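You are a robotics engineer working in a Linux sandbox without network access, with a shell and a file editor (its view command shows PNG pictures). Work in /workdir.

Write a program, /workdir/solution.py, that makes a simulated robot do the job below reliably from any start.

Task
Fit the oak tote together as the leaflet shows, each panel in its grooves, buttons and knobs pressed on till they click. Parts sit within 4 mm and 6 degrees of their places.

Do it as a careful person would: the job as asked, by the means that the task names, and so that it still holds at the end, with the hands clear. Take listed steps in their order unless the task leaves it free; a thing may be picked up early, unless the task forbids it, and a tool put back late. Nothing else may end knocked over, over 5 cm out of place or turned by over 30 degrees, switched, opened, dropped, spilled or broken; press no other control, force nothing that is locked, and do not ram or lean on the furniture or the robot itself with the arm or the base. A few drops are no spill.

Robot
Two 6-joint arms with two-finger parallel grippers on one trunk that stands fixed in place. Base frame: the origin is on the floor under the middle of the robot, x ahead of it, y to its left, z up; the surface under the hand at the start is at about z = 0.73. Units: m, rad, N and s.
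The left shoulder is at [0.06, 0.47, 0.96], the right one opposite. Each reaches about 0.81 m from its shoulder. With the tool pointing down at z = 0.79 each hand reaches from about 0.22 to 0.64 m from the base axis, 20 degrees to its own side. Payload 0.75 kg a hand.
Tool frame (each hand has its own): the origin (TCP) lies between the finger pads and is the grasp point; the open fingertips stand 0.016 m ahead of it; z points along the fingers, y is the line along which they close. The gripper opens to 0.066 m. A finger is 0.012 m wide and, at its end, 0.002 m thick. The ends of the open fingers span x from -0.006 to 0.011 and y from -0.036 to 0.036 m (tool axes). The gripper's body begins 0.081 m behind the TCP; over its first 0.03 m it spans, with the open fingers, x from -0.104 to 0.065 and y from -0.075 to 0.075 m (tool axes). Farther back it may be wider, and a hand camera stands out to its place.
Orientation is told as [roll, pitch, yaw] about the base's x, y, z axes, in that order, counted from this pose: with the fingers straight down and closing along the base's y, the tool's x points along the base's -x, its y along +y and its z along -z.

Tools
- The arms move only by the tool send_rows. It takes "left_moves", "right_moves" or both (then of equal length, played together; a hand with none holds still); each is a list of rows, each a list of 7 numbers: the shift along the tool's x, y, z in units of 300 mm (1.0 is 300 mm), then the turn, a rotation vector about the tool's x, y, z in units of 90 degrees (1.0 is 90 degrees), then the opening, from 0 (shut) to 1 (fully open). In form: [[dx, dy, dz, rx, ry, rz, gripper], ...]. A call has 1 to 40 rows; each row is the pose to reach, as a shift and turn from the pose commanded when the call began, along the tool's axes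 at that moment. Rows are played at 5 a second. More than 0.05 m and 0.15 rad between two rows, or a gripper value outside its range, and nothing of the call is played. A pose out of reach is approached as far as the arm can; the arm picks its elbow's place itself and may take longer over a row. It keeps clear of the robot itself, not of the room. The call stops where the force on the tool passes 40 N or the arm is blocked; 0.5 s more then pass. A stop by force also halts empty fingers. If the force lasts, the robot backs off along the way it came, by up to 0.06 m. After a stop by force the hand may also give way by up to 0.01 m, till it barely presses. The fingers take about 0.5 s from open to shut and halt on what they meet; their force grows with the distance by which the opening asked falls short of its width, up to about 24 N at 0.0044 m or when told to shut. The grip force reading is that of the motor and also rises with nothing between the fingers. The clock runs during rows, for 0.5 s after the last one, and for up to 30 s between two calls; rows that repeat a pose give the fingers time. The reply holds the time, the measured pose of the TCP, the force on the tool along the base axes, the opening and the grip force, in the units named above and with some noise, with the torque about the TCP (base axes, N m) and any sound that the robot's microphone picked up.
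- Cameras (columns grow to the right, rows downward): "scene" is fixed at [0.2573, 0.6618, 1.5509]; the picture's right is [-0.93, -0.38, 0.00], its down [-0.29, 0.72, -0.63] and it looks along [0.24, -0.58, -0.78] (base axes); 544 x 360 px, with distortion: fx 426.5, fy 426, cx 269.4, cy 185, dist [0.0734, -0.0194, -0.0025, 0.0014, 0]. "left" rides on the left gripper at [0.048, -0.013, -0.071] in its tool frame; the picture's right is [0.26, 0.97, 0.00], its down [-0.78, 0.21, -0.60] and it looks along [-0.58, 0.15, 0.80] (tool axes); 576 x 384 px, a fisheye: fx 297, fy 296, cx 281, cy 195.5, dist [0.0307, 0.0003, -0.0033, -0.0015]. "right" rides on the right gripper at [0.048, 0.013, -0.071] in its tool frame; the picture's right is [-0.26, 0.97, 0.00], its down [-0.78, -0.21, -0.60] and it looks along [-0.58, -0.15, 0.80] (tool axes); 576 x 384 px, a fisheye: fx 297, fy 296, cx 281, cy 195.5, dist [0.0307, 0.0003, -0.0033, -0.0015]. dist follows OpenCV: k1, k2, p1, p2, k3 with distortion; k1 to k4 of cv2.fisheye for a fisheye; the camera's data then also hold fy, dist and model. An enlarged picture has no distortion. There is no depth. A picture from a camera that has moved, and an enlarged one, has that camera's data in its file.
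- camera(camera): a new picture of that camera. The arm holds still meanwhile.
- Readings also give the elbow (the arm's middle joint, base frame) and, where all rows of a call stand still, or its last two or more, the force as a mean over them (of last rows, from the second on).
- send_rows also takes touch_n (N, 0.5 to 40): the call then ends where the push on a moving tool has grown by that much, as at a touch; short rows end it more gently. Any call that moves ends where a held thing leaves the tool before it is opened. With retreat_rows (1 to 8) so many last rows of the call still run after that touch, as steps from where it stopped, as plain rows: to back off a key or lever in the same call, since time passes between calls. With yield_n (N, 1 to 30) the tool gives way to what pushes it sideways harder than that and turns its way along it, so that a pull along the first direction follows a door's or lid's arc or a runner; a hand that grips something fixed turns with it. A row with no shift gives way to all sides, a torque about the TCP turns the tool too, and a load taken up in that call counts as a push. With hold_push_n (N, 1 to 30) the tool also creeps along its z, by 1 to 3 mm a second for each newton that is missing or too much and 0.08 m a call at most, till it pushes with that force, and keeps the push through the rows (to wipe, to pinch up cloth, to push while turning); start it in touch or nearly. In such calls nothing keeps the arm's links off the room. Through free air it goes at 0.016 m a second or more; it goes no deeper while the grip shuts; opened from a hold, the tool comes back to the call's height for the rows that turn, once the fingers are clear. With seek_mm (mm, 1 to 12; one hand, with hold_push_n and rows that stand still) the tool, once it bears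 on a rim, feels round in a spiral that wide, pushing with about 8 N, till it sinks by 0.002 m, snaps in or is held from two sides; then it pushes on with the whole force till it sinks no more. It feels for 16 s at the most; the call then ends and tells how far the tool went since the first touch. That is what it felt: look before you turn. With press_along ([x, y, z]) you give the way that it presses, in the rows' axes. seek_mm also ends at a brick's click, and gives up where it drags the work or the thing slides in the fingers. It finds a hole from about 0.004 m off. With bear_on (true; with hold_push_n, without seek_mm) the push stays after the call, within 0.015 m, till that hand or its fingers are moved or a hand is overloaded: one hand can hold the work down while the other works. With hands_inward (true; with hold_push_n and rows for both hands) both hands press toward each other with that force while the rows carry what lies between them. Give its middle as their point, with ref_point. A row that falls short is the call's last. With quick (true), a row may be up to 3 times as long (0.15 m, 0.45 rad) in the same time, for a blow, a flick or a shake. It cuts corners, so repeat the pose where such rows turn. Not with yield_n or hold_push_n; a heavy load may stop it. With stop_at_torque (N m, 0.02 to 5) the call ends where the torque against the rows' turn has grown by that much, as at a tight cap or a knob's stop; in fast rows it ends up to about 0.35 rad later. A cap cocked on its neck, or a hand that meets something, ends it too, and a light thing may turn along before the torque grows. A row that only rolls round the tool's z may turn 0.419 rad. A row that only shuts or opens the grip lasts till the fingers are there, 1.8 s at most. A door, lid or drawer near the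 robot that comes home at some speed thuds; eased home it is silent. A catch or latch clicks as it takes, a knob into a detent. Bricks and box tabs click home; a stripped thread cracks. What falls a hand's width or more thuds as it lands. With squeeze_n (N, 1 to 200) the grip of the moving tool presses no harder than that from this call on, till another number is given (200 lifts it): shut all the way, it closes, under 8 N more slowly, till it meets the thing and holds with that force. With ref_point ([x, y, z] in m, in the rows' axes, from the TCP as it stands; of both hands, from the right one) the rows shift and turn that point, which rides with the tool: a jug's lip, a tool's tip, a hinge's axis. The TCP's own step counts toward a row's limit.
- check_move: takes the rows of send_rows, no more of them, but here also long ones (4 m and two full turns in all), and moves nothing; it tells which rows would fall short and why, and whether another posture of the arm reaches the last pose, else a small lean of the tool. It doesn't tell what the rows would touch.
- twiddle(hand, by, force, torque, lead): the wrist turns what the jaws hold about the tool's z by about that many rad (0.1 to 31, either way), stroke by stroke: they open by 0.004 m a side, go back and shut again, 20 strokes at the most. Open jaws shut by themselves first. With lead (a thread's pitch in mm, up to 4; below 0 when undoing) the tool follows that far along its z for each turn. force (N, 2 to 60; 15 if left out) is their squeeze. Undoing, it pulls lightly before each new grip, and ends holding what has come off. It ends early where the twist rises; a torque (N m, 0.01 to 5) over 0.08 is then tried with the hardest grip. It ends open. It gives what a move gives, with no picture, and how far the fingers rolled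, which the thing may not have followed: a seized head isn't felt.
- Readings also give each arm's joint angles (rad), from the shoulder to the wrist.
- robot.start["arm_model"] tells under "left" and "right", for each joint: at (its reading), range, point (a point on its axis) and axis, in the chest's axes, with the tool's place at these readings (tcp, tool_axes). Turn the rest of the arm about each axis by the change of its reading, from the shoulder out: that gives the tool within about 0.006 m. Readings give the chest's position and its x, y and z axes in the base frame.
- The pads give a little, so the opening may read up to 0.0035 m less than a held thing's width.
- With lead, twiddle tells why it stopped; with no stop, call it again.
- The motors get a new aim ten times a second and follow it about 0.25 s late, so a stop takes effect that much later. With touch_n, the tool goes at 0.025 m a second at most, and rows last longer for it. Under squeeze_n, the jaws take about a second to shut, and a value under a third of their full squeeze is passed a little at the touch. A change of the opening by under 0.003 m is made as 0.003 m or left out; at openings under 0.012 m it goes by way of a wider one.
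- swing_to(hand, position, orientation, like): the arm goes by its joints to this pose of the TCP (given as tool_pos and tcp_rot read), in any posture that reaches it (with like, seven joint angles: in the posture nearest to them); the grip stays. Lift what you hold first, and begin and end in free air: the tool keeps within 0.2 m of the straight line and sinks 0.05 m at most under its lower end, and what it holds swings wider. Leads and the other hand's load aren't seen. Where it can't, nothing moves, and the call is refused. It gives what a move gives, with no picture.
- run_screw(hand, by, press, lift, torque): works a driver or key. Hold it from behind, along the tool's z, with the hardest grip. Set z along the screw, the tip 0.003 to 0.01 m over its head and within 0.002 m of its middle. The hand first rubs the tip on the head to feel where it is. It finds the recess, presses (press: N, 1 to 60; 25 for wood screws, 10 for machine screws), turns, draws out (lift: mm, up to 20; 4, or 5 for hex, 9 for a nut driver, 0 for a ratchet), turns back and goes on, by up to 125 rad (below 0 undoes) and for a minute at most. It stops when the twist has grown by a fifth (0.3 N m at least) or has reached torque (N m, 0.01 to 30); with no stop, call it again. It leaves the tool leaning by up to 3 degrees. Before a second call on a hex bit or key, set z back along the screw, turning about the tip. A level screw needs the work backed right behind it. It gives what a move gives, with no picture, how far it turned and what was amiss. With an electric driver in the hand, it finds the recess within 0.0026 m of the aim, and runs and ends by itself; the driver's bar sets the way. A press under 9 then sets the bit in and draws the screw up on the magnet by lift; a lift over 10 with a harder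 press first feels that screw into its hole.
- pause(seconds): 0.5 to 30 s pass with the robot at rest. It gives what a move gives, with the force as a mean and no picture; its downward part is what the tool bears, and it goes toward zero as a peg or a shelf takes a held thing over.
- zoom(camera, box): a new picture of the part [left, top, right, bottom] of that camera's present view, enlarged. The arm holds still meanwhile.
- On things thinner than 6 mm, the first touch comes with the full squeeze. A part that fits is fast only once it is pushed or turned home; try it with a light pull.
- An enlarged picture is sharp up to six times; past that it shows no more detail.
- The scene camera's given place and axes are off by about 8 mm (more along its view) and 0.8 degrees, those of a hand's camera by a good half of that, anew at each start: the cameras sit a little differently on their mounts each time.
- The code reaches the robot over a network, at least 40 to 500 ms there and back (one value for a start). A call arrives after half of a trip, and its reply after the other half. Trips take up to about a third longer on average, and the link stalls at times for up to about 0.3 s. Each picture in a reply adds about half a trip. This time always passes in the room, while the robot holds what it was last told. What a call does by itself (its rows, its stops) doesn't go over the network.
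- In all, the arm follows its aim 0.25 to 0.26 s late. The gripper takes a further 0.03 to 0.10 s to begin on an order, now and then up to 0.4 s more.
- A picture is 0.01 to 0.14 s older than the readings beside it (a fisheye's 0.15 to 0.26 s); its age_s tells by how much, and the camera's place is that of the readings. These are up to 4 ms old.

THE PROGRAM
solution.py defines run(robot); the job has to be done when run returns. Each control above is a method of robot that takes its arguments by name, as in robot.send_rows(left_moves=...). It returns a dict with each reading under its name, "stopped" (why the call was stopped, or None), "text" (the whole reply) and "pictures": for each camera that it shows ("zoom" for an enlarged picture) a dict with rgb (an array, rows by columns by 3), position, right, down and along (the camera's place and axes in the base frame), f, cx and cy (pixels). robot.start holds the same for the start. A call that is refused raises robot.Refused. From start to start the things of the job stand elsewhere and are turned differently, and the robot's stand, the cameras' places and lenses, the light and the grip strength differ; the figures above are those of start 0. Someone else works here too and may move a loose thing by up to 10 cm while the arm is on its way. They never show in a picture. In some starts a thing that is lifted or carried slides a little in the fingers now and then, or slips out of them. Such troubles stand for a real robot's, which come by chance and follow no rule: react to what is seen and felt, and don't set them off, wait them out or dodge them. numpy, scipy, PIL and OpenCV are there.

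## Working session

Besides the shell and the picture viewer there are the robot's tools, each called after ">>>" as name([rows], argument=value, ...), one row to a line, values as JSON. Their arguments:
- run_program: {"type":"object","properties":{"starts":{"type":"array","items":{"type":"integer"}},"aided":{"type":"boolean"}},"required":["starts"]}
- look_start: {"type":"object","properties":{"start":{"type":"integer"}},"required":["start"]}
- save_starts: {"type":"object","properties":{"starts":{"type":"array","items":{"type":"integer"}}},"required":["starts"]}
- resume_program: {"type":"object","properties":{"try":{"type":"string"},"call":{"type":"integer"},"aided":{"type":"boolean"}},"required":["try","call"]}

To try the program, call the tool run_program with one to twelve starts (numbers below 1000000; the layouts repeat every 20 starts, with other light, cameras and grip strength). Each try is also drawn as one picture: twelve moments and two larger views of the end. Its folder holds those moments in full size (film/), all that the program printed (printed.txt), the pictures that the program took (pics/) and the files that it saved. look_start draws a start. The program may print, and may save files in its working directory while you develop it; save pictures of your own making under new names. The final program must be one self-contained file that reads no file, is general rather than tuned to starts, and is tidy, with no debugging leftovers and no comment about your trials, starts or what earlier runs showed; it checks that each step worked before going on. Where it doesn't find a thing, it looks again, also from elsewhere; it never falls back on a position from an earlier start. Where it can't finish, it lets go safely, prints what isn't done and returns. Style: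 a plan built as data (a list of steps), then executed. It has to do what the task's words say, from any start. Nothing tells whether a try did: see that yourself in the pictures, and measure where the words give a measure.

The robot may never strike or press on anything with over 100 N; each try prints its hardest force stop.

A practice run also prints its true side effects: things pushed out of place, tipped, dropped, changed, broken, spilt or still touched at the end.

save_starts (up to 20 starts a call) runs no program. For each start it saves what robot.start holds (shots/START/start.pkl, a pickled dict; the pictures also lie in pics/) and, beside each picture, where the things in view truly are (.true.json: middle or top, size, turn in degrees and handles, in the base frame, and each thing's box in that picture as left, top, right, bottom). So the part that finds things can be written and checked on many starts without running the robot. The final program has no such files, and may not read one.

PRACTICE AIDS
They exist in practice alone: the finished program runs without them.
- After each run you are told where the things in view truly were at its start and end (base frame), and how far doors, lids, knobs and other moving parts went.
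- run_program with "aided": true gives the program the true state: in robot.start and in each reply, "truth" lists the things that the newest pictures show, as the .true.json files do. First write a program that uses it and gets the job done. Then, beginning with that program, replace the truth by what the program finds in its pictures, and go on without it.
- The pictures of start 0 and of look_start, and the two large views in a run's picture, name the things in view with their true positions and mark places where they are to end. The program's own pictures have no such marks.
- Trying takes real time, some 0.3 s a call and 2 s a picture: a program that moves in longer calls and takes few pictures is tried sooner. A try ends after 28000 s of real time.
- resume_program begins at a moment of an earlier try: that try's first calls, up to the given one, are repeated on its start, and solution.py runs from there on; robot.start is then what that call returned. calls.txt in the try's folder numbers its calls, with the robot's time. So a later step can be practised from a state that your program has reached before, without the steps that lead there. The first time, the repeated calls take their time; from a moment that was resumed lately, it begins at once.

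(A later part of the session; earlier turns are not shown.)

```bash
cd /workdir; cat runs/046_start160/printed.txt; ls runs/046_start160/pics/*.png | sed 's/.*\///' | sort -n | tr '\n' ' ' | tail -c 3000; echo; wc -l runs/046_start160/calls.txt; cat src/i_hands.py
```

```text
left end panel: the panel is not between the fingers
right end panel: the panel is not where it was seen
right end panel: no panel was to be seen
right end panel: no panel was to be seen
right end panel: no panel was to be seen
right end panel: no panel was to be seen
right end panel: no panel was to be seen
right end panel: no panel was to be seen
right end panel: no panel was to be seen
right end panel: no panel was to be seen
right end panel: no panel was to be seen
Stopped: Trouble('the right end panel failed too often'). Not done: right end panel, far left button, far right button, near left button, near right button, bar, far knob, near knob
png 1056_zoom.png 1058_zoom.png 1060_zoom.png 1062_zoom.png 1064_zoom.png 1066_zoom.png 1068_zoom.png 1071_zoom.png 1073_zoom.png 1075_zoom.png 1078_zoom.png 1080_zoom.png 1082_zoom.png 1084_zoom.png 1086_zoom.png 1088_zoom.png 1091_zoom.png 1093_zoom.png 1095_zoom.png 1097_zoom.png 1099_zoom.png 1101_zoom.png 1103_zoom.png 1105_zoom.png 1107_zoom.png 1110_zoom.png 1112_zoom.png 1114_zoom.png 1116_zoom.png 1118_zoom.png 1120_zoom.png 1122_zoom.png 1124_zoom.png 1127_zoom.png 1130_zoom.png 1132_zoom.png 1134_zoom.png 1136_zoom.png 1138_zoom.png 1140_zoom.png 1142_zoom.png 1144_zoom.png 1146_zoom.png 1149_zoom.png 1151_zoom.png 1153_zoom.png 1155_zoom.png 1157_zoom.png 1159_zoom.png 1161_zoom.png 1163_zoom.png 1165_zoom.png 1168_zoom.png 1170_zoom.png 1172_zoom.png 1175_zoom.png 1177_zoom.png 1179_zoom.png 1181_zoom.png 1183_zoom.png 1185_zoom.png 1188_zoom.png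 1190_zoom.png 1192_zoom.png 1194_zoom.png 1196_zoom.png 1198_zoom.png 1200_zoom.png 1202_zoom.png 1204_zoom.png 1207_zoom.png 1209_zoom.png 1211_zoom.png 1213_zoom.png 1215_zoom.png 1217_zoom.png 1219_zoom.png 1221_zoom.png 1223_zoom.png 1227_zoom.png 1229_zoom.png 1231_zoom.png 1233_zoom.png 1235_zoom.png 1237_zoom.png 1239_zoom.png 1241_zoom.png 1243_zoom.png 1246_zoom.png 1248_zoom.png 1250_zoom.png 1252_zoom.png 1254_zoom.png 1256_zoom.png 1258_zoom.png 1260_zoom.png 1262_zoom.png 1265_zoom.png 1267_zoom.png 1269_zoom.png 1271_zoom.png 1273_zoom.png 1275_zoom.png 1277_zoom.png 1279_zoom.png 1281_zoom.png 1285_zoom.png 1287_zoom.png 1289_zoom.png 1291_zoom.png 1293_zoom.png 1295_zoom.png 1297_zoom.png 1299_zoom.png 1301_zoom.png 1304_zoom.png 1306_zoom.png 1308_zoom.png 1310_zoom.png 1312_zoom.png 1314_zoom.png 1316_zoom.png 1318_zoom.png 1320_zoom.png 1323_zoom.png 1325_zoom.png 1327_zoom.png 1329_zoom.png 1331_zoom.png 1333_zoom.png 1335_zoom.png 1337_zoom.png 1340_zoom.png 1343_zoom.png 1345_zoom.png 1347_zoom.png 1349_zoom.png 1351_zoom.png 1353_zoom.png 1355_zoom.png 1357_zoom.png 1359_zoom.png 1362_zoom.png 1364_zoom.png 1366_zoom.png 1368_zoom.png 1370_zoom.png 1372_zoom.png 1374_zoom.png 1376_zoom.png 1378_zoom.png 1381_zoom.png 1383_zoom.png 1385_zoom.png 1387_zoom.png 1389_zoom.png 1391_zoom.png 1393_zoom.png 1395_zoom.png 1397_zoom.png 1401_zoom.png 1403_zoom.png 1405_zoom.png 1407_zoom.png 1409_zoom.png 1411_zoom.png 1413_zoom.png 1415_zoom.png 1417_zoom.png 1420_zoom.png 1422_zoom.png 1424_zoom.png 1426_zoom.png 1428_zoom.png 1430_zoom.png 1432_zoom.png 1434_zoom.png 1436_zoom.png 1439_zoom.png 1441_zoom.png 1443_zoom.png 1445_zoom.png 1447_zoom.png 1449_zoom.png 1451_zoom.png 1453_zoom.png 1455_zoom.png 1458_zoom.png 1460_zoom.png 1462_zoom.png 1465_zoom.png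 1467_zoom.png 1469_zoom.png 1471_zoom.png 1473_zoom.png 1475_zoom.png 1478_zoom.png 1480_zoom.png 1482_zoom.png 1484_zoom.png 1486_zoom.png 1488_zoom.png 1490_zoom.png 1492_zoom.png 1494_zoom.png 1497_zoom.png 1499_zoom.png 1501_zoom.png 1503_zoom.png 1505_zoom.png 1507_zoom.png 1509_zoom.png 1511_zoom.png 1513_zoom.png 
1441 runs/046_start160/calls.txt


# --------------------------------------------------------------------------------------
# Looking closely, picking up, handing over and letting go
# --------------------------------------------------------------------------------------
class Lost(Trouble):
    """A part is not where it was taken to be."""

    def __init__(self, thing, why):
        super().__init__(f"the {thing.kind} {why}")
        self.thing = thing


GONE, SEEN = 0.17, 0.26   # shares of a thing's edges in the pictures: under one it is not there, over the other it is
STAYED = [np.eye(4)]


def slip(before, after):
    """How much two holds on a part differ: from 1 on, what was planned for one may not do for the other."""
    return max(norm(apply(after @ inv(before), PINCH) - PINCH) / (4 * MM), turn_between(before, after) / (6 * DEG))


class Hands:
    def __init__(self, room):
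        self.room, self.planner = room, Planner(room)

    def locate(self, thing, pics, cov, starts=STAYED, pivot=None, guesses=100):
        """Fits a thing to the pictures, without changing where it is taken to be."""
        pivot = thing.middle() if pivot is None else pivot
        return fit_from(starts, pics, [thing.solid()], self.room.solids([thing]), pivot, cov, guesses)

    def read_grooves(self, thing, pics):
        for pic in pics if thing.kind in GROOVES else ():
            thing.signs += groove_signs(pic, thing, self.room.solids([thing]))

    def check_hold(self, arm):
        thing = arm.held
        if arm.gap < 0.6 * HANDLING[thing.kind].width(inv(arm.hold)) - MM:
            arm.held = None
            raise Lost(thing, "is not between the fingers")

    def find_hold(self, arm, pics, ways):
        """Finds how the held part sits between the pads; it may have swung round, or slid in one of so many ways.
        A round one may also be cocked. Gives the fit."""
        thing, tool = arm.held, arm.tool(next((pic.q for pic in pics if pic.arm is arm), None))
        thing.T, pinch, normal = tool @ arm.hold, apply(tool, PINCH), tool[:3, 1]
        down, pads = unit(normal * normal[2] - UP), Boxes.between([pinch, pinch])
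        cocked = 6 if thing.kind in TINTS else 0.6
        close, wide = spread((1.5, 0.4, 1.5), (0.6, 2, 0.6), tool), spread((3.5, 0.4, 3.5), (cocked, 5, cocked), tool)

        def slides(count, lengths):
            return [rot(normal * k * 2 * math.pi / count) @ down * length * MM for k in range(count) for length in lengths]

        def search(start, cov, shifts=(np.zeros(3),), swings=(0,)):
            starts = np.array([twist(np.r_[d, normal * swing * DEG], pinch) for d in shifts for swing in swings]) @ start
            gaps = thing.shape.bulk.at(starts @ thing.T).gap(pads)
            return self.locate(thing, pics, cov, starts[gaps <= max(7 * MM, gaps.min())], pinch, 80)

        def search_near(start, ways):
            return max(search(start, wide, swings=(0, -11, 11)),
                       search(start, wide, slides(ways, (7, 14, 21, 28))), key=worth)

        still = search(np.eye(4), close)
        found = clearer(still, search_near(np.eye(4), ways)) if ways else still
        if ways and (found is not still or found.score < 0.4):
            swung = search(np.eye(4), wide, [np.zeros(3), 12 * MM * down], range(-90, 91, 9))
            found = max(found, search_near(found.motion, 8), search_near(swung.motion, 8), key=worth)
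            found = clearer(still, search(found.motion, close))
        if found.score > SEEN:
            thing.T = found.motion @ thing.T
            arm.hold = inv(tool) @ thing.T
        return found

    def inspect(self, arm, in_doubt=False):
        """Looks at the held part, and from the side as well if it seems to have slipped; tells whether it still sits
        much as it did."""
        self.check_hold(arm)
        before, thing, T = arm.hold, arm.held, arm.tool()
        pics = [arm.picture(thing.corners(), 0.025)]
        found = self.find_hold(arm, pics, 8)
        in_doubt = in_doubt or found.score < 0.35 or slip(before, arm.hold) > 1
        if in_doubt and self.room.watch(arm.partner, thing.corners(),
                                        [T, backed(T, STANDOFF), moved(T, -UP * 0.03)], T[:3, 1]):
            pics.insert(0, arm.partner.picture(thing.corners(), 0.035))
            seen, arm.hold, rated = arm.hold, before, []
            self.find_hold(arm, pics[:1], 8)
            for arm.hold in (before, seen, arm.hold):
                fits = [self.find_hold(arm, [pic], 0) for pic in pics]
                rated.append((sum(map(worth, fits)), arm.hold, fits[-1]))
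            _, arm.hold, found = max(rated, key=first)
        thing.T = arm.tool(pics[-1].q) @ arm.hold
        if found.score > SEEN:
            self.read_grooves(thing, pics[-1:])
        return slip(before, arm.hold) < 1

    def sight(self, arm, thing):
        """Makes sure that a loose part and its neighbours are still there, and finds closely how it lies."""
        room, close = self.room, 0.025 + thing.size() / 2
        pics = [look_at(room, arm, thing.middle(), 0.3, 0, 20, 0.2)]
        for other in room.standing() if pics[0] else ():
            solids = room.solids([other])
            if other.kind in KIT and not other.placed and showing(pics[0], other, solids) > 0.7:
                if best_fit(pics, solids, other.kind, [other.T], spread(1.5, 1))[0] < GONE:
                    raise Lost(other, "is no longer where it was seen")
        pics += [look_at(room, arm, thing.middle(), 0.19, swing, 28, close) for swing in (-40, 40)]
        pics, solids = [pic for pic in pics if pic], room.solids([thing])
        if thing.kind in TINTS:
            poses = [thing.T] + [T for T in cap_poses(room, thing.kind, thing.middle()) if T[:3, 2] @ thing.T[:3, 2] > 0.8]
        else:
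            poses = thing.T @ (turns(12) if thing.kind in TWINS and thing.T[2, 2] < 0.95
                               else TWINS.get(thing.kind, turns(1)))
        score, T = best_fit(pics, solids, thing.kind, poses, spread(2, 2 if thing.T[2, 2] > 0.99 else 5), 80)
        if pics and score < SEEN:
            raise Lost(thing, "is not where it was seen")
        thing.move_to(T)
        thing.checked = True
        self.read_grooves(thing, pics)

    def take(self, arm, thing, G, doubt, closing=PLAIN):
        """Goes to a part, looks at it closely and shuts the fingers on it; gives its pose in the hand."""
        how, T = HANDLING[thing.kind], closing.tool(thing.T @ G)
        if thing is not arm.partner.held:
            self.room.make_way(arm, [T, closing.before(T, STANDOFF)])
        self.room.set_opening(arm, how.opening(G, closing))
        self.room.go(arm, closing.before(T, STANDOFF))
        pics = [arm.picture(thing.corners(), 0.018)]
        found = self.locate(thing, pics, doubt, guesses=150)
        if found.score < 0.4:
            nudges = [twist(v * np.repeat((7 * MM, 6 * DEG), 3), thing.middle()) for v in np.r_[np.eye(6), -np.eye(6)]]
            found = self.locate(thing, pics, doubt, STAYED + nudges, guesses=150)
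        if found.score < 0.3:
            raise Lost(thing, "is not where it was seen")
        thing.T = found.motion @ thing.T
        T = closing.tool(thing.T @ G)
        astray = lambda: norm(apply(arm.tool(), PINCH) - apply(T, PINCH))
        stopped = arm.slide(closing.before(T, 0.03), closing.before(T, 0.014), learn=0.7) or arm.slide(T, learn=0.7)
        for _ in range(2):
            stopped = stopped or 1.5 * MM < astray() < 6 * MM and arm.slide(T, learn=0.7)
        hold = (np.eye(4) if thing.kind in TINTS else closing.skew) @ inv(arm.tool()) @ thing.T
        hold[1, 3] = inv(G)[1, 3]
        if stopped or astray() > 4 * MM or arm.grip(0, 5) or abs(arm.gap - how.width(G)) > 4 * MM:
            arm.grip(how.opening(G, closing), 3)
            arm.trim = np.zeros(6)
            arm.slide(closing.before(arm.tool(), STANDOFF))
            raise Trouble(f"the {arm.name} hand did not get hold of the {thing.kind}")
        return hold

    def pick(self, arm, thing, G, closing):
        thing.checked = False
        arm.hold = self.take(arm, thing, G, spread((2, 2, 1.2), (1.2, 1.2, 2.5)), closing)
        arm.held = thing
        arm.slide(moved(arm.tool(arm.want), UP * self.room.way_up(thing, HANDLING[thing.kind].lift)))
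        self.inspect(arm)

    def let_go(self, arm):
        """Opens the fingers and draws the hand back."""
        opening, arm.held = HANDLING[arm.held.kind].opening(inv(arm.hold)), None
        arm.want, arm.drive = arm.q, np.zeros(6)
        arm.grip(arm.gap + 5 * MM, 3)
        arm.grip(opening, 1)
        arm.slide(backed(arm.tool(), STANDOFF))

    def set_down(self, arm, released, resting):
        """Lowers the held part to the pose `released` and lets go of it there."""
        thing = arm.held
        self.room.make_way(arm, [released @ inv(arm.hold)])
        self.room.go(arm, moved(released, UP * 0.025) @ inv(arm.hold))
        if not self.inspect(arm):
            return
        T = released @ inv(arm.hold)
        arm.slide(moved(T, UP * 6 * MM), learn=0.8)
        for lower in (0, MM, 2.5 * MM):
            arm.slide(moved(T, -UP * lower), pace=3 * MM, learn=0)
            if thing.T[2, 3] < released[2, 3] + 0.4 * MM:
                break
        thing.T = moved(resting, (thing.T - released)[:3, 3] * (1, 1, 0))
        self.let_go(arm)

    def abandon(self, arm):
        """Lets go of the held part as low as may be over a free spot, however it then comes to lie."""
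        room, thing, options = self.room, arm.held, []
        turned = np.array([grasp((0, 0, 0), heading, tilt) for heading in range(0, 360, 20) for tilt in range(-45, 66, 10)])
        heights = (turned @ arm.hold)[:, 2] @ np.c_[thing.shape.extent, np.ones(len(thing.shape.extent))].T
        lowest, obstacles = np.minimum(heights.min(1), -12 * MM) - 2 * MM, room.obstacles(without=[thing])
        for _, point, crowded in room.free_spots(thing, obstacles):
            tools = moved(turned, point - np.outer(lowest, UP))
            costs = crowded + 150 * (heights.mean(1) - lowest) + self.planner.access(arm, tools, arm.gap, obstacles, 0.03)
            costs[thing.shape.bulk.at(tools @ arm.hold).gap(obstacles) < MM] = NEVER
            options.append((costs.min(), tools[costs.argmin()]))
        cost, T = min(options, key=first, default=(NEVER, None))
        if cost >= NEVER:
            raise Trouble(f"no room to let go of the {thing.kind}")
        room.make_way(arm, [T])
        room.go(arm, moved(T, UP * 0.03))
        arm.slide(T, pace=4 * MM)
        self.let_go(arm)
        return thing

    def hand_over(self, giver, G, place):
        """Brings the held part to `place`, where the other hand takes it by grasp G."""
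        taker, thing = giver.partner, giver.held
        T = place @ inv(giver.hold)
        self.room.make_way(giver, [T])
        self.room.go(giver, T)
        if self.inspect(giver):
            hold = self.take(taker, thing, G, spread(2.5, 2))
            self.let_go(giver)
            taker.held, taker.hold = thing, hold
            self.inspect(taker)

    def drag(self, thing, way):
        """Takes a standing part low down and draws it along, without lifting it."""
        room, how, before = self.room, HANDLING[thing.kind], thing.T
        tools, obstacles = thing.T @ how.G, room.obstacles(without=[thing])
        costs = {arm: how.costs + 40 * tools[:, 2, 3] + sum(self.planner.access(arm, T, how.width(how.G), obstacles, 0)
                                                            for T in (tools, moved(tools, way))) for arm in room.idle()}
        arm = min(costs, key=lambda arm: costs[arm].min())
        if costs[arm].min() >= NEVER:
            raise Trouble(f"no hand can draw the {thing.kind} along")
        arm.hold, arm.held = self.take(arm, thing, how.G[costs[arm].argmin()], spread(1.5, 1)), thing
        T = moved(arm.tool(), way)
        for _ in range(4):
            if (T - arm.tool())[:3, 3] @ unit(way) > 2 * MM:
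                arm.slide(T, pace=2 * MM, learn=0.6)
        arm.trim = np.zeros(6)
        arm.ease_off()
        self.let_go(arm)
        thing.T = before

    def push(self, thing, most, done):
        """Presses on the top of a part with shut fingers; see Arm.bear_down."""
        room, options = self.room, []
        top = lambda: thing.T[:3, 3] + (UP if thing.kind in TINTS else thing.T[:3, 2]) * thing.shape.extent[:, 2].max()
        turned = np.array([grasp((0, 0, 0), heading, tilt) for heading in range(0, 360, 15) for tilt in (5, 20, 35, 50, 62)])
        tools = pose(turned, top() - turned[:, :3, :3] @ TIP)
        for arm in room.idle():
            q = arm.posture(np.array([tools, moved(tools, UP * 0.03), backed(moved(tools, UP * 0.01), STANDOFF)]))
            spare, gap = arm.chain.room(q).min(0), arm.boxes(q, 0, False).gap(room.obstacles(without=[thing]), 0.012).min(0)
            costs = 3 * (1 + turned[:, 2, 2]) + 2 * np.maximum(1 - spare / 0.3, 0) ** 2 + 0.1 * np.abs(q[0] - arm.q).sum(1)
            costs[(spare < -0.05) | (gap < MM) | (arm.boxes(q[2], FULL_GAP).gap(room.obstacles()) < 5 * MM)] = NEVER
            options.append((costs.min(), arm, tools[costs.argmin()]))
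        cost, arm, T = min(options, key=first)
        if cost >= NEVER:
            raise Trouble(f"no hand can press on the {thing.kind}")
        room.make_way(arm, [T, backed(T, STANDOFF)])
        room.set_opening(arm, FULL_GAP)
        room.go(arm, backed(moved(T, UP * 0.01), STANDOFF))
        thing.T = self.locate(thing, [arm.picture(thing.corners(), 0.018)], spread((1.5, 1.5, 0.8), 0.7)).motion @ thing.T
        T = pose(T, top() - T[:3, :3] @ TIP)
        room.set_opening(arm, 0)
        room.go(arm, backed(moved(T, UP * 0.01), STANDOFF))
        arm.slide(moved(T, UP * 0.01), learn=0.8)
        arm.slide(moved(T, UP * HOVER), pace=3 * MM)
        arm.edge_in(T, TIP, np.eye(2) / MM, 2 * DEG)
        arm.bear_down(T, TIP, most, lambda height: done(arm, height))
        arm.slide(moved(T, UP * 0.01), backed(moved(T, UP * 0.01), STANDOFF))
        room.set_opening(arm, FULL_GAP)
        return arm
```

```bash
cd /workdir; cat src/g_search.py; cat src/d_kit.py
```

```text
# --------------------------------------------------------------------------------------
# Telling what stands where
# --------------------------------------------------------------------------------------
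LYING, ON_EDGE, LEVEL = about(1, math.pi / 2), about(0, math.pi / 2), np.eye(3)
STILL = [LEVEL]
FALLEN = [about(2, yaw) @ about(1, pitch * DEG) for yaw in (0, math.pi) for pitch in (0, -12, 12)]
LEANING = [about(2, yaw) @ about(1, pitch * DEG) @ about(0, roll * DEG)
           for yaw in (0, math.pi) for pitch in (0, -13, 13, -26, 26) for roll in (0, 45)]
PROPPED = (MAT + 14 * MM, MAT + 7 * MM, MAT + 21 * MM)
RESTS = {   # how a kind of part may rest, the heights above the table of what may bear it, and how it may lean there
    "panel": [(LEVEL, (MAT + 4.7 * MM, MAT), STILL)],
    "tall post": [(LEVEL, (MAT + BOARD - TENON_LENGTH,), STILL), (LYING, (MAT, 0), FALLEN), (LYING, PROPPED, LEANING)],
    "corner post": [(LEVEL, (MAT, 0), STILL), (LYING, (MAT, 0), FALLEN), (LYING, PROPPED, LEANING)],
    "bar": [(LEVEL, (MAT, 0), STILL), (ON_EDGE, (MAT, 0), STILL), (LEVEL, PROPPED, LEANING[:10]),
            (ON_EDGE, PROPPED, LEANING[:10:2])],
}
TINTS = {"button": (0.42, 9), "knob": (0.1, 0.42)}
CAP_TURNS = ([LEVEL, about(0, math.pi)] + [about(2, k * math.pi / 3) @ about(1, 27 * DEG) for k in range(6)]
             + [about(2, k * math.pi / 6) @ LYING for k in range(12)])
TWINS = {"corner post": turns(4), "tall post": turns(4)[:2]}   # turns that leave the outline as it is
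KIT = {"panel": 6, "tall post": 2, "button": 4, "knob": 2, "bar": 1, "corner post": 4}
HOLDERS = {"tall post": "stand", "panel": "rack"}
FRINGE = Boxes.between([[(x, side * (MAT_HALF[1] + y), -MAT), (0.6, side, z)] for side in (-1, 1)   # room that is left to
                        for x, y, z in ((-0.25, 0.1, 0.035), (MAT_HALF[0] + 0.05, 0.13, 0.115))])   # things beside the mat
SURE, LIKELY = 0.44, 0.37   # how well the pictures must show a part


def showing(pic, thing, solids):
    """The share of a thing that a picture should show."""
    eye, points = pic.T[:3, 3], apply(thing.T, thing.shape.extent[::1 + len(thing.shape.extent) // 16])
    shown = pic.inside(pic.project(points), 5) & ((points - eye) @ pic.T[:3, 2] > 0)
    if shown.any():
        shown &= ~hidden(eye, points, [(shape, pic.T @ T) for shape, T in pic.screens] + in_view(pic, solids), 2 * MM)
    return shown.mean()


def best_fit(pics, solids, kind, poses, cov, guesses=30, count=6):
    """Fits a thing near each pose to the pictures that show it best; gives the best share of edges found and its pose."""
    fits = []
    for T in poses:
        thing = Thing(kind, T)
        worth = [showing(pic, thing, solids) ** 2 * pic.f[0] / norm(thing.middle() - pic.T[:3, 3]) for pic in pics]
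        some = [pics[k] for k in np.argsort(worth)[::-1][:count] if worth[k] > 0.15 * max(worth)]
        found = Fit(some, [thing.solid()], solids, thing.middle(), cov, guesses, 540 // max(len(some), 3))
        fits.append((found.score * min(1.0, 0.4 + 0.6 * len(some) / min(3, len(pics))), found.motion @ T))
    return max(fits, key=first)


def groove_signs(pic, post, solids):
    """For each side of a post: 1 if the picture shows a groove's dark stripe on it, -1 if it shows none, else 0."""
    eye, signs, solids = pic.T[:3, 3], np.zeros(4), solids + [(shape, pic.T @ T) for shape, T in pic.screens]
    across, up = np.meshgrid(np.linspace(-9, 9, 19) * MM, np.linspace(6, 65, 20) * MM)
    for k, side in enumerate(post.T @ turns(4)):
        points = apply(side, np.dstack([np.full(up.shape, POST_HALF), across, up]))
        ray, uv = unit(eye - points.mean((0, 1))) @ side[:3, :3], pic.project(points)
        if ray[0] > max(0.15, 0.55 * abs(ray[1])):
            rows = (pic.inside(uv, 3) & ~hidden(eye, points.reshape(-1, 3), solids, -1.5 * MM).reshape(up.shape)).all(1)
            if rows.sum() > 3:
                light = sample(pic.tone()[..., 0], uv[rows])
                dip = np.median(np.minimum(light[:, :6].max(1), light[:, -6:].max(1)) - light[:, 4:-4].min(1))
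                signs[k] = int(dip > 0.3) - int(dip < 0.15)
    return signs


def cap_poses(room, kind, place):
    """The ways in which a button or knob can rest at a place: flat, on its side, or tipped over an edge."""
    extent, poses = SHAPES[kind].extent, []
    supports = {room.support(place + (x, y, 0)) for x, y in square(0, 0, 7 * MM)}
    for R, support in itertools.product(CAP_TURNS, supports):
        middle = R[:, 2] * extent[:, 2].max() / 2
        poses.append(pose(R, (*(place - middle)[:2], support - (extent @ R[2]).min())))
    return poses


class Search:
    """Finds things in pictures from many sides, within a window of the table."""

    def __init__(self, room, pics, lowest, highest):
        self.room, self.pics, self.view = room, pics, PlanView(pics, lowest, highest)

    def best(self, kind, poses, cov, **options):
        return best_fit(self.pics, [one.solid() for one in self.room.standing()], kind, poses, cov, **options)

    def fixture(self, kind, poses):
        """The level thing that fits the pictures best near one of the poses."""
        _, T = self.best(kind, poses, spread((2, 2, 0.5), (0.1, 0.1, 0.7)), count=12)
        return Thing(kind, upright((*T[:2, 3], poses[0][2, 3]), yaw_of(T)))

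    def board(self, kind, z, half):
        return self.fixture(kind, [T for _, T in self.view.outlines(z, half, 2)])

    def rack(self, z):
        """The rack with its panels, from the row that their upper edges form."""
        tops = [T for _, T in self.view.outlines(z + SLOTS[0][2, 3] + PANEL_HALF[2], PANEL_HALF[:2], 9)]
        poses = [upright((*T[:2, 3], z), yaw_of(T) - math.pi / 2) @ shift(x=-slot[0, 3]) for T in tops[:4] for slot in SLOTS]
        misses = [sum(min(0.015, *(norm((T @ slot - top)[:2, 3]) for top in tops)) for slot in SLOTS) for T in poses]
        return self.fixture("full rack", [poses[k] for k in np.argsort(misses)[:3]])

    def leaflet(self, beyond):
        _, foot = self.view.outlines(self.room.table, (0, 0.21), 1, 20 * DEG, self.view.xy[..., 0] > beyond)[0]
        poses = [foot @ pose(about(1, 30 * DEG), (0, y, 4 * MM)) for y in np.linspace(-0.15, 0.15, 11)]
        return Thing("leaflet", self.best("leaflet", poses, spread((3, 12, 3), (0.3, 3, 0.7), foot), count=14)[1])

    def guesses(self, kind):
        """Batches of places, each with how plain it is, the poses that the part may have there and their covariance."""
        shape, table = SHAPES[kind], self.room.table
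        if kind in TINTS:
            radius, _, height = shape.extent.max(0)
            for support in (MAT, MAT + BOARD):
                yield [(share, cap_poses(self.room, kind, T[:3, 3]), spread((2.5, 2.5, 1), 7))
                       for share, T in self.view.blobs(table + support + height / 2, radius, *TINTS[kind], 20)
                       if share > 0.2]
        for R, supports, leans in RESTS.get(kind, ()):
            body = shape.cores.reshape(-1, 3)
            body = (body[body[:, 2] >= 0] if kind in TWINS else body) @ R.T
            half, middle = np.ptp(body, axis=0)[:2] / 2, (body.min(0) + body.max(0)) / 2
            ways = [pose(lean @ R, -UP * np.ptp(body[:, 2]) / 2) @ shift(*-R.T @ middle) for lean in leans]
            tilt = 0.7 if leans is STILL and kind != "bar" else 5
            for support in supports:
                places = self.view.outlines(table + support + body[:, 2].max() - (shape.extent @ R[2]).min(), half, 60)
                yield [(share, [T @ way for way in ways], spread((2, 2, 0.8 + 0.6 * tilt), (tilt, tilt, 0.06 / max(half))))
                       for share, T in places]

    def free(self, kind, T, slack=4.5 * MM):
        """Whether a part could be there without sinking into anything but its own holder."""
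        holders = self.room.all(HOLDERS.get(kind)) if T[2, 2] > 0.95 else []
        return SHAPES[kind].bulk.at(T).gap(self.room.bodies(holders)) > -slack

    def find(self, kind, count):
        """Adds the parts of a kind that it finds to the room, looking on till it is sure of so many."""
        found, sure = [], 0
        for batch in self.guesses(kind):
            batch = ((share, [T for T in poses if self.free(kind, T, 5.5 * MM if kind == "panel" else 9 * MM)], cov)
                     for share, poses, cov in batch)
            for share, poses, cov in itertools.islice((guess for guess in batch if guess[1]), count - sure + 4):
                score, T = self.best(kind, poses, cov)
                if score > 0.25:
                    score, T = self.best(kind, T @ TWINS.get(kind, turns(1)), cov / 4, guesses=10, count=8)
                    found.append((math.sqrt(score * share), T))
            sure += self.admit(kind, found, SURE, len(found))
            if sure >= count:
                return
        self.admit(kind, found, LIKELY, count - sure)

    def find_missing(self):
        for kind, count in missing(self.room).items():
            self.find(kind, count)

    def admit(self, kind, found, least, most):
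        added = 0
        for score, T in sorted(found, key=first, reverse=True):
            if score > least and added < most and self.free(kind, T):
                thing, solids = Thing(kind, T), [one.solid() for one in self.room.standing()]
                if kind in GROOVES:
                    thing.signs += np.sign(sum(groove_signs(pic, thing, solids) for pic in self.pics))
                self.room.things.append(thing)
                added += 1
        return added


def table_window(base):
    return base.T[:3, 3] - (0.27, 0.5, 0), base.T[:3, 3] + (0.33, 0.52, 0)


def survey(room, calibration, pics):
    """Finds the fixtures, calibrates the arms anew on them, and finds the parts."""
    base = calibration.landmarks[0]
    search, top = Search(room, pics, *table_window(base)), base.T[2, 3]
    mat, stand = search.board("mat", top - BOARD, MAT_HALF), search.board("stand", top, STAND_HALF)
    rack = search.rack(top - BOARD)
    for doubt in (spread(3, 0.6), spread(1, 0.25)):
        calibration.sightings = []
        for pic, landmark in itertools.product(pics, (base, stand, rack, mat)):
            solids = [one.solid() for one in (base, stand, rack) if one is not landmark]
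            found = Fit([pic], [landmark.solid()], solids, pic.T[:3, 3] + 0.3 * pic.T[:3, 2], doubt)
            if found.score > 0.45 and found.support > 8:
                calibration.add(pic, landmark, found, found.motion @ landmark.T)
        calibration.solve()
        for pic in pics:
            pic.arm.correct(pic)
    search = Search(room, pics, *table_window(base))
    room.mat, room.table = mat, mat.T[2, 3] - MAT
    leaflet = search.leaflet(base.T[0, 3] + 0.18)
    room.furniture = (Boxes.between([(0.2, -1, 0), (1.2, 1, room.table)]) + mat.shape.bulk.at(mat.T)
                      + leaflet.shape.bulk.at(leaflet.T))
    room.fringe = FRINGE.at(mat.T)
    room.things = [base, stand, Thing("rack", rack.T)] + [Thing("panel", rack.T @ slot) for slot in SLOTS]
    search.find_missing()


def search_about(room, place, reach):
    """A search in new pictures of all that is within `reach` of a place."""
    target = np.array([*place[:2], room.table + 0.03])
    arm = min(room.idle(), key=lambda arm: norm(target - arm.chain.shoulder))
    pics = [look_at(room, arm, target, 0.11 + reach, swing, 25, reach) for swing in (-75, -25, 25, 75)]
    if sum(map(bool, pics)) < 2:
        raise Trouble("no hand can look there")
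    return Search(room, [pic for pic in pics if pic], target - reach, target + reach)


def look_for_missing(room):
    """Looks over the whole table for the parts that the room lacks."""
    base = room.all("base")[0]
    for swing in (20, -20):
        if missing(room):
            Search(room, look_round(room, base, swing), *table_window(base)).find_missing()


def missing(room):
    return {kind: count - len(room.all(kind)) for kind, count in KIT.items() if count > len(room.all(kind))}


# --------------------------------------------------------------------------------------
# The kit's parts and the hand
# --------------------------------------------------------------------------------------
POST_HALF, TENON_HALF, TENON_LENGTH, PEG_RADIUS = 12.85 * MM, 5.9 * MM, 16.2 * MM, 4.7 * MM
GROOVE_HALF, GROOVE_DEPTH = 3.35 * MM, 5.8 * MM
CORNER_BODY, CORNER_TOP, TALL_BODY, TALL_TOP = 71.2 * MM, 80.8 * MM, 139.6 * MM, 168.8 * MM
PANEL_HALF = np.array([49.9, 2.9, 34.6]) * MM
BAR_HALF, BAR_NECK, BAR_HOLE = np.array([73, 13, 9.6]) * MM, 43.5 * MM, 5 * MM
BASE_HALF, BOARD, HOLE_HALF, PITCH = np.array([78, 136]) * MM, 19.5 * MM, 6.75 * MM, 116 * MM
MAT, MAT_HALF, STAND_HALF = 9.2 * MM, np.array([178.5, 398]) * MM, np.array([110.2, 54.4]) * MM
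BUTTON_PROFILE = np.array([(15.1, 0), (15.9, 0.8), (15.9, 11.7), (12.8, 16), (7.7, 17.9)]) * MM
KNOB_PROFILE = np.array([(12.4, 0), (13.4, 1), (13.4, 20), (10.4, 23.9), (5.4, 25.9)]) * MM
CAP_HOLE = 5.5 * MM
SLOTS = [upright(np.array([46 * k - 115, 0, 39.3]) * MM, math.pi / 2) for k in range(6)]
HOLES = [(x * PITCH / 2, y * PITCH) for x in (-1, 1) for y in (-1, 0, 1)]


def post_shape(grooves, body, top):
    """Origin at the shoulder above the tenon; `grooves` numbers the sides, counted from +x."""
    h, w, d, t, r = POST_HALF, GROOVE_HALF, GROOVE_DEPTH, TENON_HALF, PEG_RADIUS
    shape, outline = Shape(2 * MM), []
    for k in range(4):
        R = about(2, k * math.pi / 2)
        side = [(h, -h), (h, -w), (h - d, -w), (h - d, w), (h, w)] if k in grooves else [(h, -h)]
        outline += [tuple(R[:2, :2] @ p) for p in side]
        for a, b in [(-h, -w), (w, h)] if k in grooves else [(-h, h)]:
            corners = np.array([R @ (h - d - MM, a, 0), R @ (h, b, body)])
            shape.core(corners.min(0), corners.max(0))
    shape.prism(outline, 0, body).core((d - h, d - h, 0), (h - d, h - d, body)).fill((-h, -h, 0), (h, h, body))
    for corner in square(0, 0, t):
        shape.line((*corner, 1.3 * MM - TENON_LENGTH), (*corner, 0))
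    shape.loop(square(0, 0, t), 0).loop(square(0, 0, t - 0.5 * MM), 0.5 * MM - TENON_LENGTH)
    shape.core((0.5 * MM - t, 0.5 * MM - t, -TENON_LENGTH), (t - 0.5 * MM, t - 0.5 * MM, 0))
    shape.fill((-t, -t, -TENON_LENGTH), (t, t, 0)).fill((-r, -r, body), (r, r, top)).ring(0, 0, top, r - 1.2 * MM)
    return shape.lathe([(r, body), (r, top - 1.2 * MM), (r - 1.2 * MM, top)])


def bar_shape():
    shape, (x, y, z) = Shape(2 * MM), BAR_HALF
    for side in (-1, 1):
        lo, hi = sorted((side * BAR_NECK, side * x))
        shape.block((lo, -y, -z), (hi, y, z))
        for face in (-z, z):
            shape.ring(side * PITCH / 2, 0, face, BAR_HOLE)
    return shape.core((-BAR_NECK, 2 * MM - y, 2 * MM - z), (BAR_NECK, y - 2 * MM, z - 2 * MM)).fill(
        (-BAR_NECK, -y, -z), (BAR_NECK, y, z))


def cap_shape(profile):
    """A button or knob; origin in the middle of its underside."""
    shape, (r, h) = Shape(1.5 * MM).lathe(profile).ring(0, 0, 0, CAP_HOLE), profile.max(0)
    slab = Boxes.between([(-0.92 * r, -0.39 * r, 0), (0.92 * r, 0.39 * r, h)])
    for k in range(4):
        shape.bulk += slab.at(upright((0, 0, 0), k * math.pi / 4))
    return shape


def board_shape(half, holes, hole):
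    """Origin in the middle of the top face."""
    shape = Shape(4 * MM).block((-half[0], -half[1], -BOARD), (half[0], half[1], 0))
    shape.spacing = 1.5 * MM
    for x, y in holes:
        shape.loop(square(x, y, hole), 0)
    return shape


def rack_shape(filled):
    """Origin on the mat under the middle of the row of panels."""
    shape, half = Shape(2 * MM), PANEL_HALF[[1, 0, 2]]
    for slot in SLOTS if filled else ():
        shape.block(slot[:3, 3] - half, slot[:3, 3] + half)
    cuts = [-129.5] + [-115 + 46 * k + side * 3.5 for k in range(6) for side in (-1, 1)] + [129.5]
    for y in (-34.8, 34.8):
        for a, b in zip(cuts[::2], cuts[1::2]):
            shape.block(np.array([a, y - 8.3, 0]) * MM, np.array([b, y + 8.3, 21]) * MM)
    shape.bulk = Boxes.between(np.array([[(-129.5, y - 8.3, 0), (129.5, y + 8.3, 21)] for y in (-34.8, 34.8)]) * MM)
    return shape


def leaflet_shape():
    """Origin in the middle of the lower edge; z runs up the sheet and x points behind it."""
    shape, corners = Shape(5 * MM), [(0, -0.21, 0), (0, 0.21, 0), (0, 0.21, 0.297), (0, -0.21, 0.297)]
    for k in range(4):
        shape.line(corners[k - 1], corners[k])
    return shape.core((0, -0.21, 0), (0.002, 0.21, 0.297)).fill((0, -0.212, -0.005), (0.06, 0.212, 0.3))


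GROOVES = {"tall post": (0, 2), "corner post": (0, 1)}
SHAPES = {
    "mat": Shape(5 * MM).loop(square(0, 0, *MAT_HALF), 0).core((*-MAT_HALF, -MAT), (*MAT_HALF, 0)).fill(
        (*-MAT_HALF, -0.04), (*MAT_HALF, 0)),
    "leaflet": leaflet_shape(),
    "base": board_shape(BASE_HALF, HOLES, HOLE_HALF),
    "stand": board_shape(STAND_HALF, [(x * 85 * MM, y * 33 * MM) for x in (-1, 0, 1) for y in (-1, 1)], HOLE_HALF),
    "rack": rack_shape(False),
    "full rack": rack_shape(True),
    "tall post": post_shape(GROOVES["tall post"], TALL_BODY, TALL_TOP),
    "corner post": post_shape(GROOVES["corner post"], CORNER_BODY, CORNER_TOP),
    "panel": Shape(3 * MM).block(-PANEL_HALF, PANEL_HALF),
    "bar": bar_shape(),
    "button": cap_shape(BUTTON_PROFILE),
    "knob": cap_shape(KNOB_PROFILE),
}

FULL_GAP = 66 * MM
FINGER_BOXES = np.array([[(-5, 0, 8), (11, 5, 16)], [(-8, 0, -2), (12, 9.5, 8)], [(-12, 0, -13), (15, 14.5, -2)],
                         [(-20, 0, -33), (22, 24, -13)], [(-29, 0, -73), (29, 30, -33)]]) * MM
FINGER_CORNERS = np.array([(-1.1, 0, 16), (8.5, 0, 16), (8.5, 2.2, 16), (-1.1, 2.2, 16), (14.4, 14.5, -13),
                           (-21.3, 5.5, -40), (-28, 6.5, -48), (28, 6.5, -50), (21, 24, -33), (-19, 24, -33),
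                           (26, 30, -72), (-24, 30, -72), (26, 7, -72), (-24, 7, -72)]) * MM
FINGER_EDGES = np.array([[(-1.1, 0, 16), (8.5, 0, 16)], [(-1.1, 0, 16), (-21.3, 5.5, -40)],
                         [(8.5, 2.15, 16), (14.4, 14.5, -13)]]) * MM
FINGERS = [Shape(MM).hull(FINGER_CORNERS * (1, side, 1)) for side in (-1, 1)]
BODY_BOXES = np.array([[(-25, -77, -103), (28, 77, -72)], [(36, -28, -92), (67, 28, -66)],
                       [(20, -25, -112), (55, 25, -80)], [(-106, -27, -135), (-20, 27, -82)],
                       [(-40, -42, -230), (40, 42, -100)]]) * MM
FOREARM = Shape(MM).block((-0.035, -0.035, 0), (0.035, 0.035, 0.3))
BODY = Shape(MM)
for lowest, highest in BODY_BOXES:
    BODY.core(lowest, highest).fill(lowest, highest)


def hand_boxes(gap):
    """The hand for one opening, or for an array of them."""
    fingers = (Boxes.between(FINGER_BOXES * (1, side, 1)).at(pose(None, np.multiply.outer(gap, side * EY / 2)))
               for side in (1, -1))
    return sum(fingers, Boxes()) + BODY.bulk


def finger_edges(gap):
    shape = Shape(MM)
    for side in (-1, 1):
        for a, b in (FINGER_EDGES + (0, gap / 2, 0)) * (1, side, 1):
            shape.line(a, b)
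    return shape


class Thing:
    """A part or fixture and where it is taken to be; `signs` counts, side by side, the sightings of a groove."""

    def __init__(self, kind, T):
        self.kind, self.shape, self.T = kind, SHAPES[kind], T
        self.checked = self.placed = self.clicked = False
        self.judged, self.signs = None, np.zeros(4)

    def move_to(self, T):
        """Takes a new pose, in which the sides may be numbered differently."""
        self.T, self.signs = T, np.roll(self.signs, np.argmin(turn_between(T @ turns(4), self.T)))

    def misturned(self):
        """The number of quarter turns by which the grooves were seen to differ from where they are taken to be."""
        return int(np.argmax([sum(np.roll(self.signs, -k)[list(GROOVES.get(self.kind, ()))]) for k in range(4)]))

    def middle(self):
        return apply(self.T, (self.shape.extent.min(0) + self.shape.extent.max(0)) / 2)

    def size(self):
        return norm(np.ptp(self.shape.extent, axis=0))

    def corners(self):
        return apply(self.T, self.shape.extent)

    def solid(self):
        return self.shape, self.T
```

```bash
cd /workdir; grep -n "" runs/046_start160/calls.txt | awk '$2>1600 && $2<1960' | grep -n zoom | awk '{print $1,$2}' | tr '\n' ';' | head -c 2500; echo; ls runs/046_start160/pics/*.png | sed 's/.*\///' | sort -n | awk -F_ '$1>560 && $1<800' | tr '\n' ' '
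```

```text
2:756:756 1601.8;5:759:759 1615.3;7:761:761 1621.8;9:763:763 1625.7;11:765:765 1630.8;13:767:767 1634.0;15:769:769 1639.5;17:771:771 1643.3;19:773:773 1648.8;21:775:775 1653.7;24:778:778 1664.8;26:780:780 1671.3;28:782:782 1675.1;30:784:784 1680.2;32:786:786 1683.5;34:788:788 1689.1;36:790:790 1693.0;38:792:792 1698.4;40:794:794 1703.3;43:797:797 1716.4;45:799:799 1722.9;47:801:801 1727.2;49:803:803 1731.8;51:805:805 1735.1;53:807:807 1740.5;55:809:809 1744.4;57:811:811 1749.3;59:813:813 1755.0;62:816:816 1764.3;64:818:818 1770.8;66:820:820 1775.0;68:822:822 1779.7;70:824:824 1783.0;72:826:826 1788.5;74:828:828 1792.1;76:830:830 1797.0;78:832:832 1802.7;81:835:835 1816.1;83:837:837 1822.6;85:839:839 1826.4;87:841:841 1831.5;89:843:843 1834.8;91:845:845 1840.2;93:847:847 1844.0;95:849:849 1849.5;97:851:851 1854.3;100:854:854 1865.5;102:856:856 1872.0;104:858:858 1875.8;106:860:860 1880.9;108:862:862 1884.1;110:864:864 1889.6;112:866:866 1893.5;114:868:868 1898.9;116:870:870 1903.8;119:873:873 1916.8;121:875:875 1923.3;123:877:877 1927.6;125:879:879 1932.2;127:881:881 1935.5;129:883:883 1941.0;131:885:885 1944.8;133:887:887 1949.6;135:889:889 1955.3;
561_zoom.png 562_zoom.png 564_zoom.png 565_zoom.png 576_zoom.png 577_zoom.png 579_zoom.png 580_zoom.png 586_zoom.png 587_zoom.png 592_zoom.png 593_zoom.png 596_zoom.png 601_zoom.png 606_zoom.png 607_zoom.png 609_zoom.png 610_zoom.png 618_zoom.png 619_zoom.png 621_zoom.png 622_zoom.png 632_zoom.png 633_zoom.png 638_zoom.png 639_zoom.png 644_zoom.png 650_zoom.png 652_zoom.png 655_zoom.png 657_zoom.png 661_zoom.png 663_zoom.png 665_zoom.png 667_zoom.png 670_zoom.png 672_zoom.png 674_zoom.png 677_zoom.png 682_zoom.png 684_zoom.png 687_zoom.png 694_zoom.png 700_zoom.png 701_zoom.png 703_zoom.png 704_zoom.png 716_zoom.png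 717_zoom.png 722_zoom.png 723_zoom.png 726_zoom.png 729_zoom.png 731_zoom.png 733_zoom.png 735_zoom.png 737_zoom.png 739_zoom.png 742_zoom.png 744_zoom.png 746_zoom.png 748_zoom.png 750_zoom.png 752_zoom.png 754_zoom.png 759_zoom.png 761_zoom.png 763_zoom.png 765_zoom.png 767_zoom.png 769_zoom.png 771_zoom.png 774_zoom.png 776_zoom.png 779_zoom.png 781_zoom.png 783_zoom.png 785_zoom.png 787_zoom.png 789_zoom.png 791_zoom.png 793_zoom.png 795_zoom.png 798_zoom.png 
```

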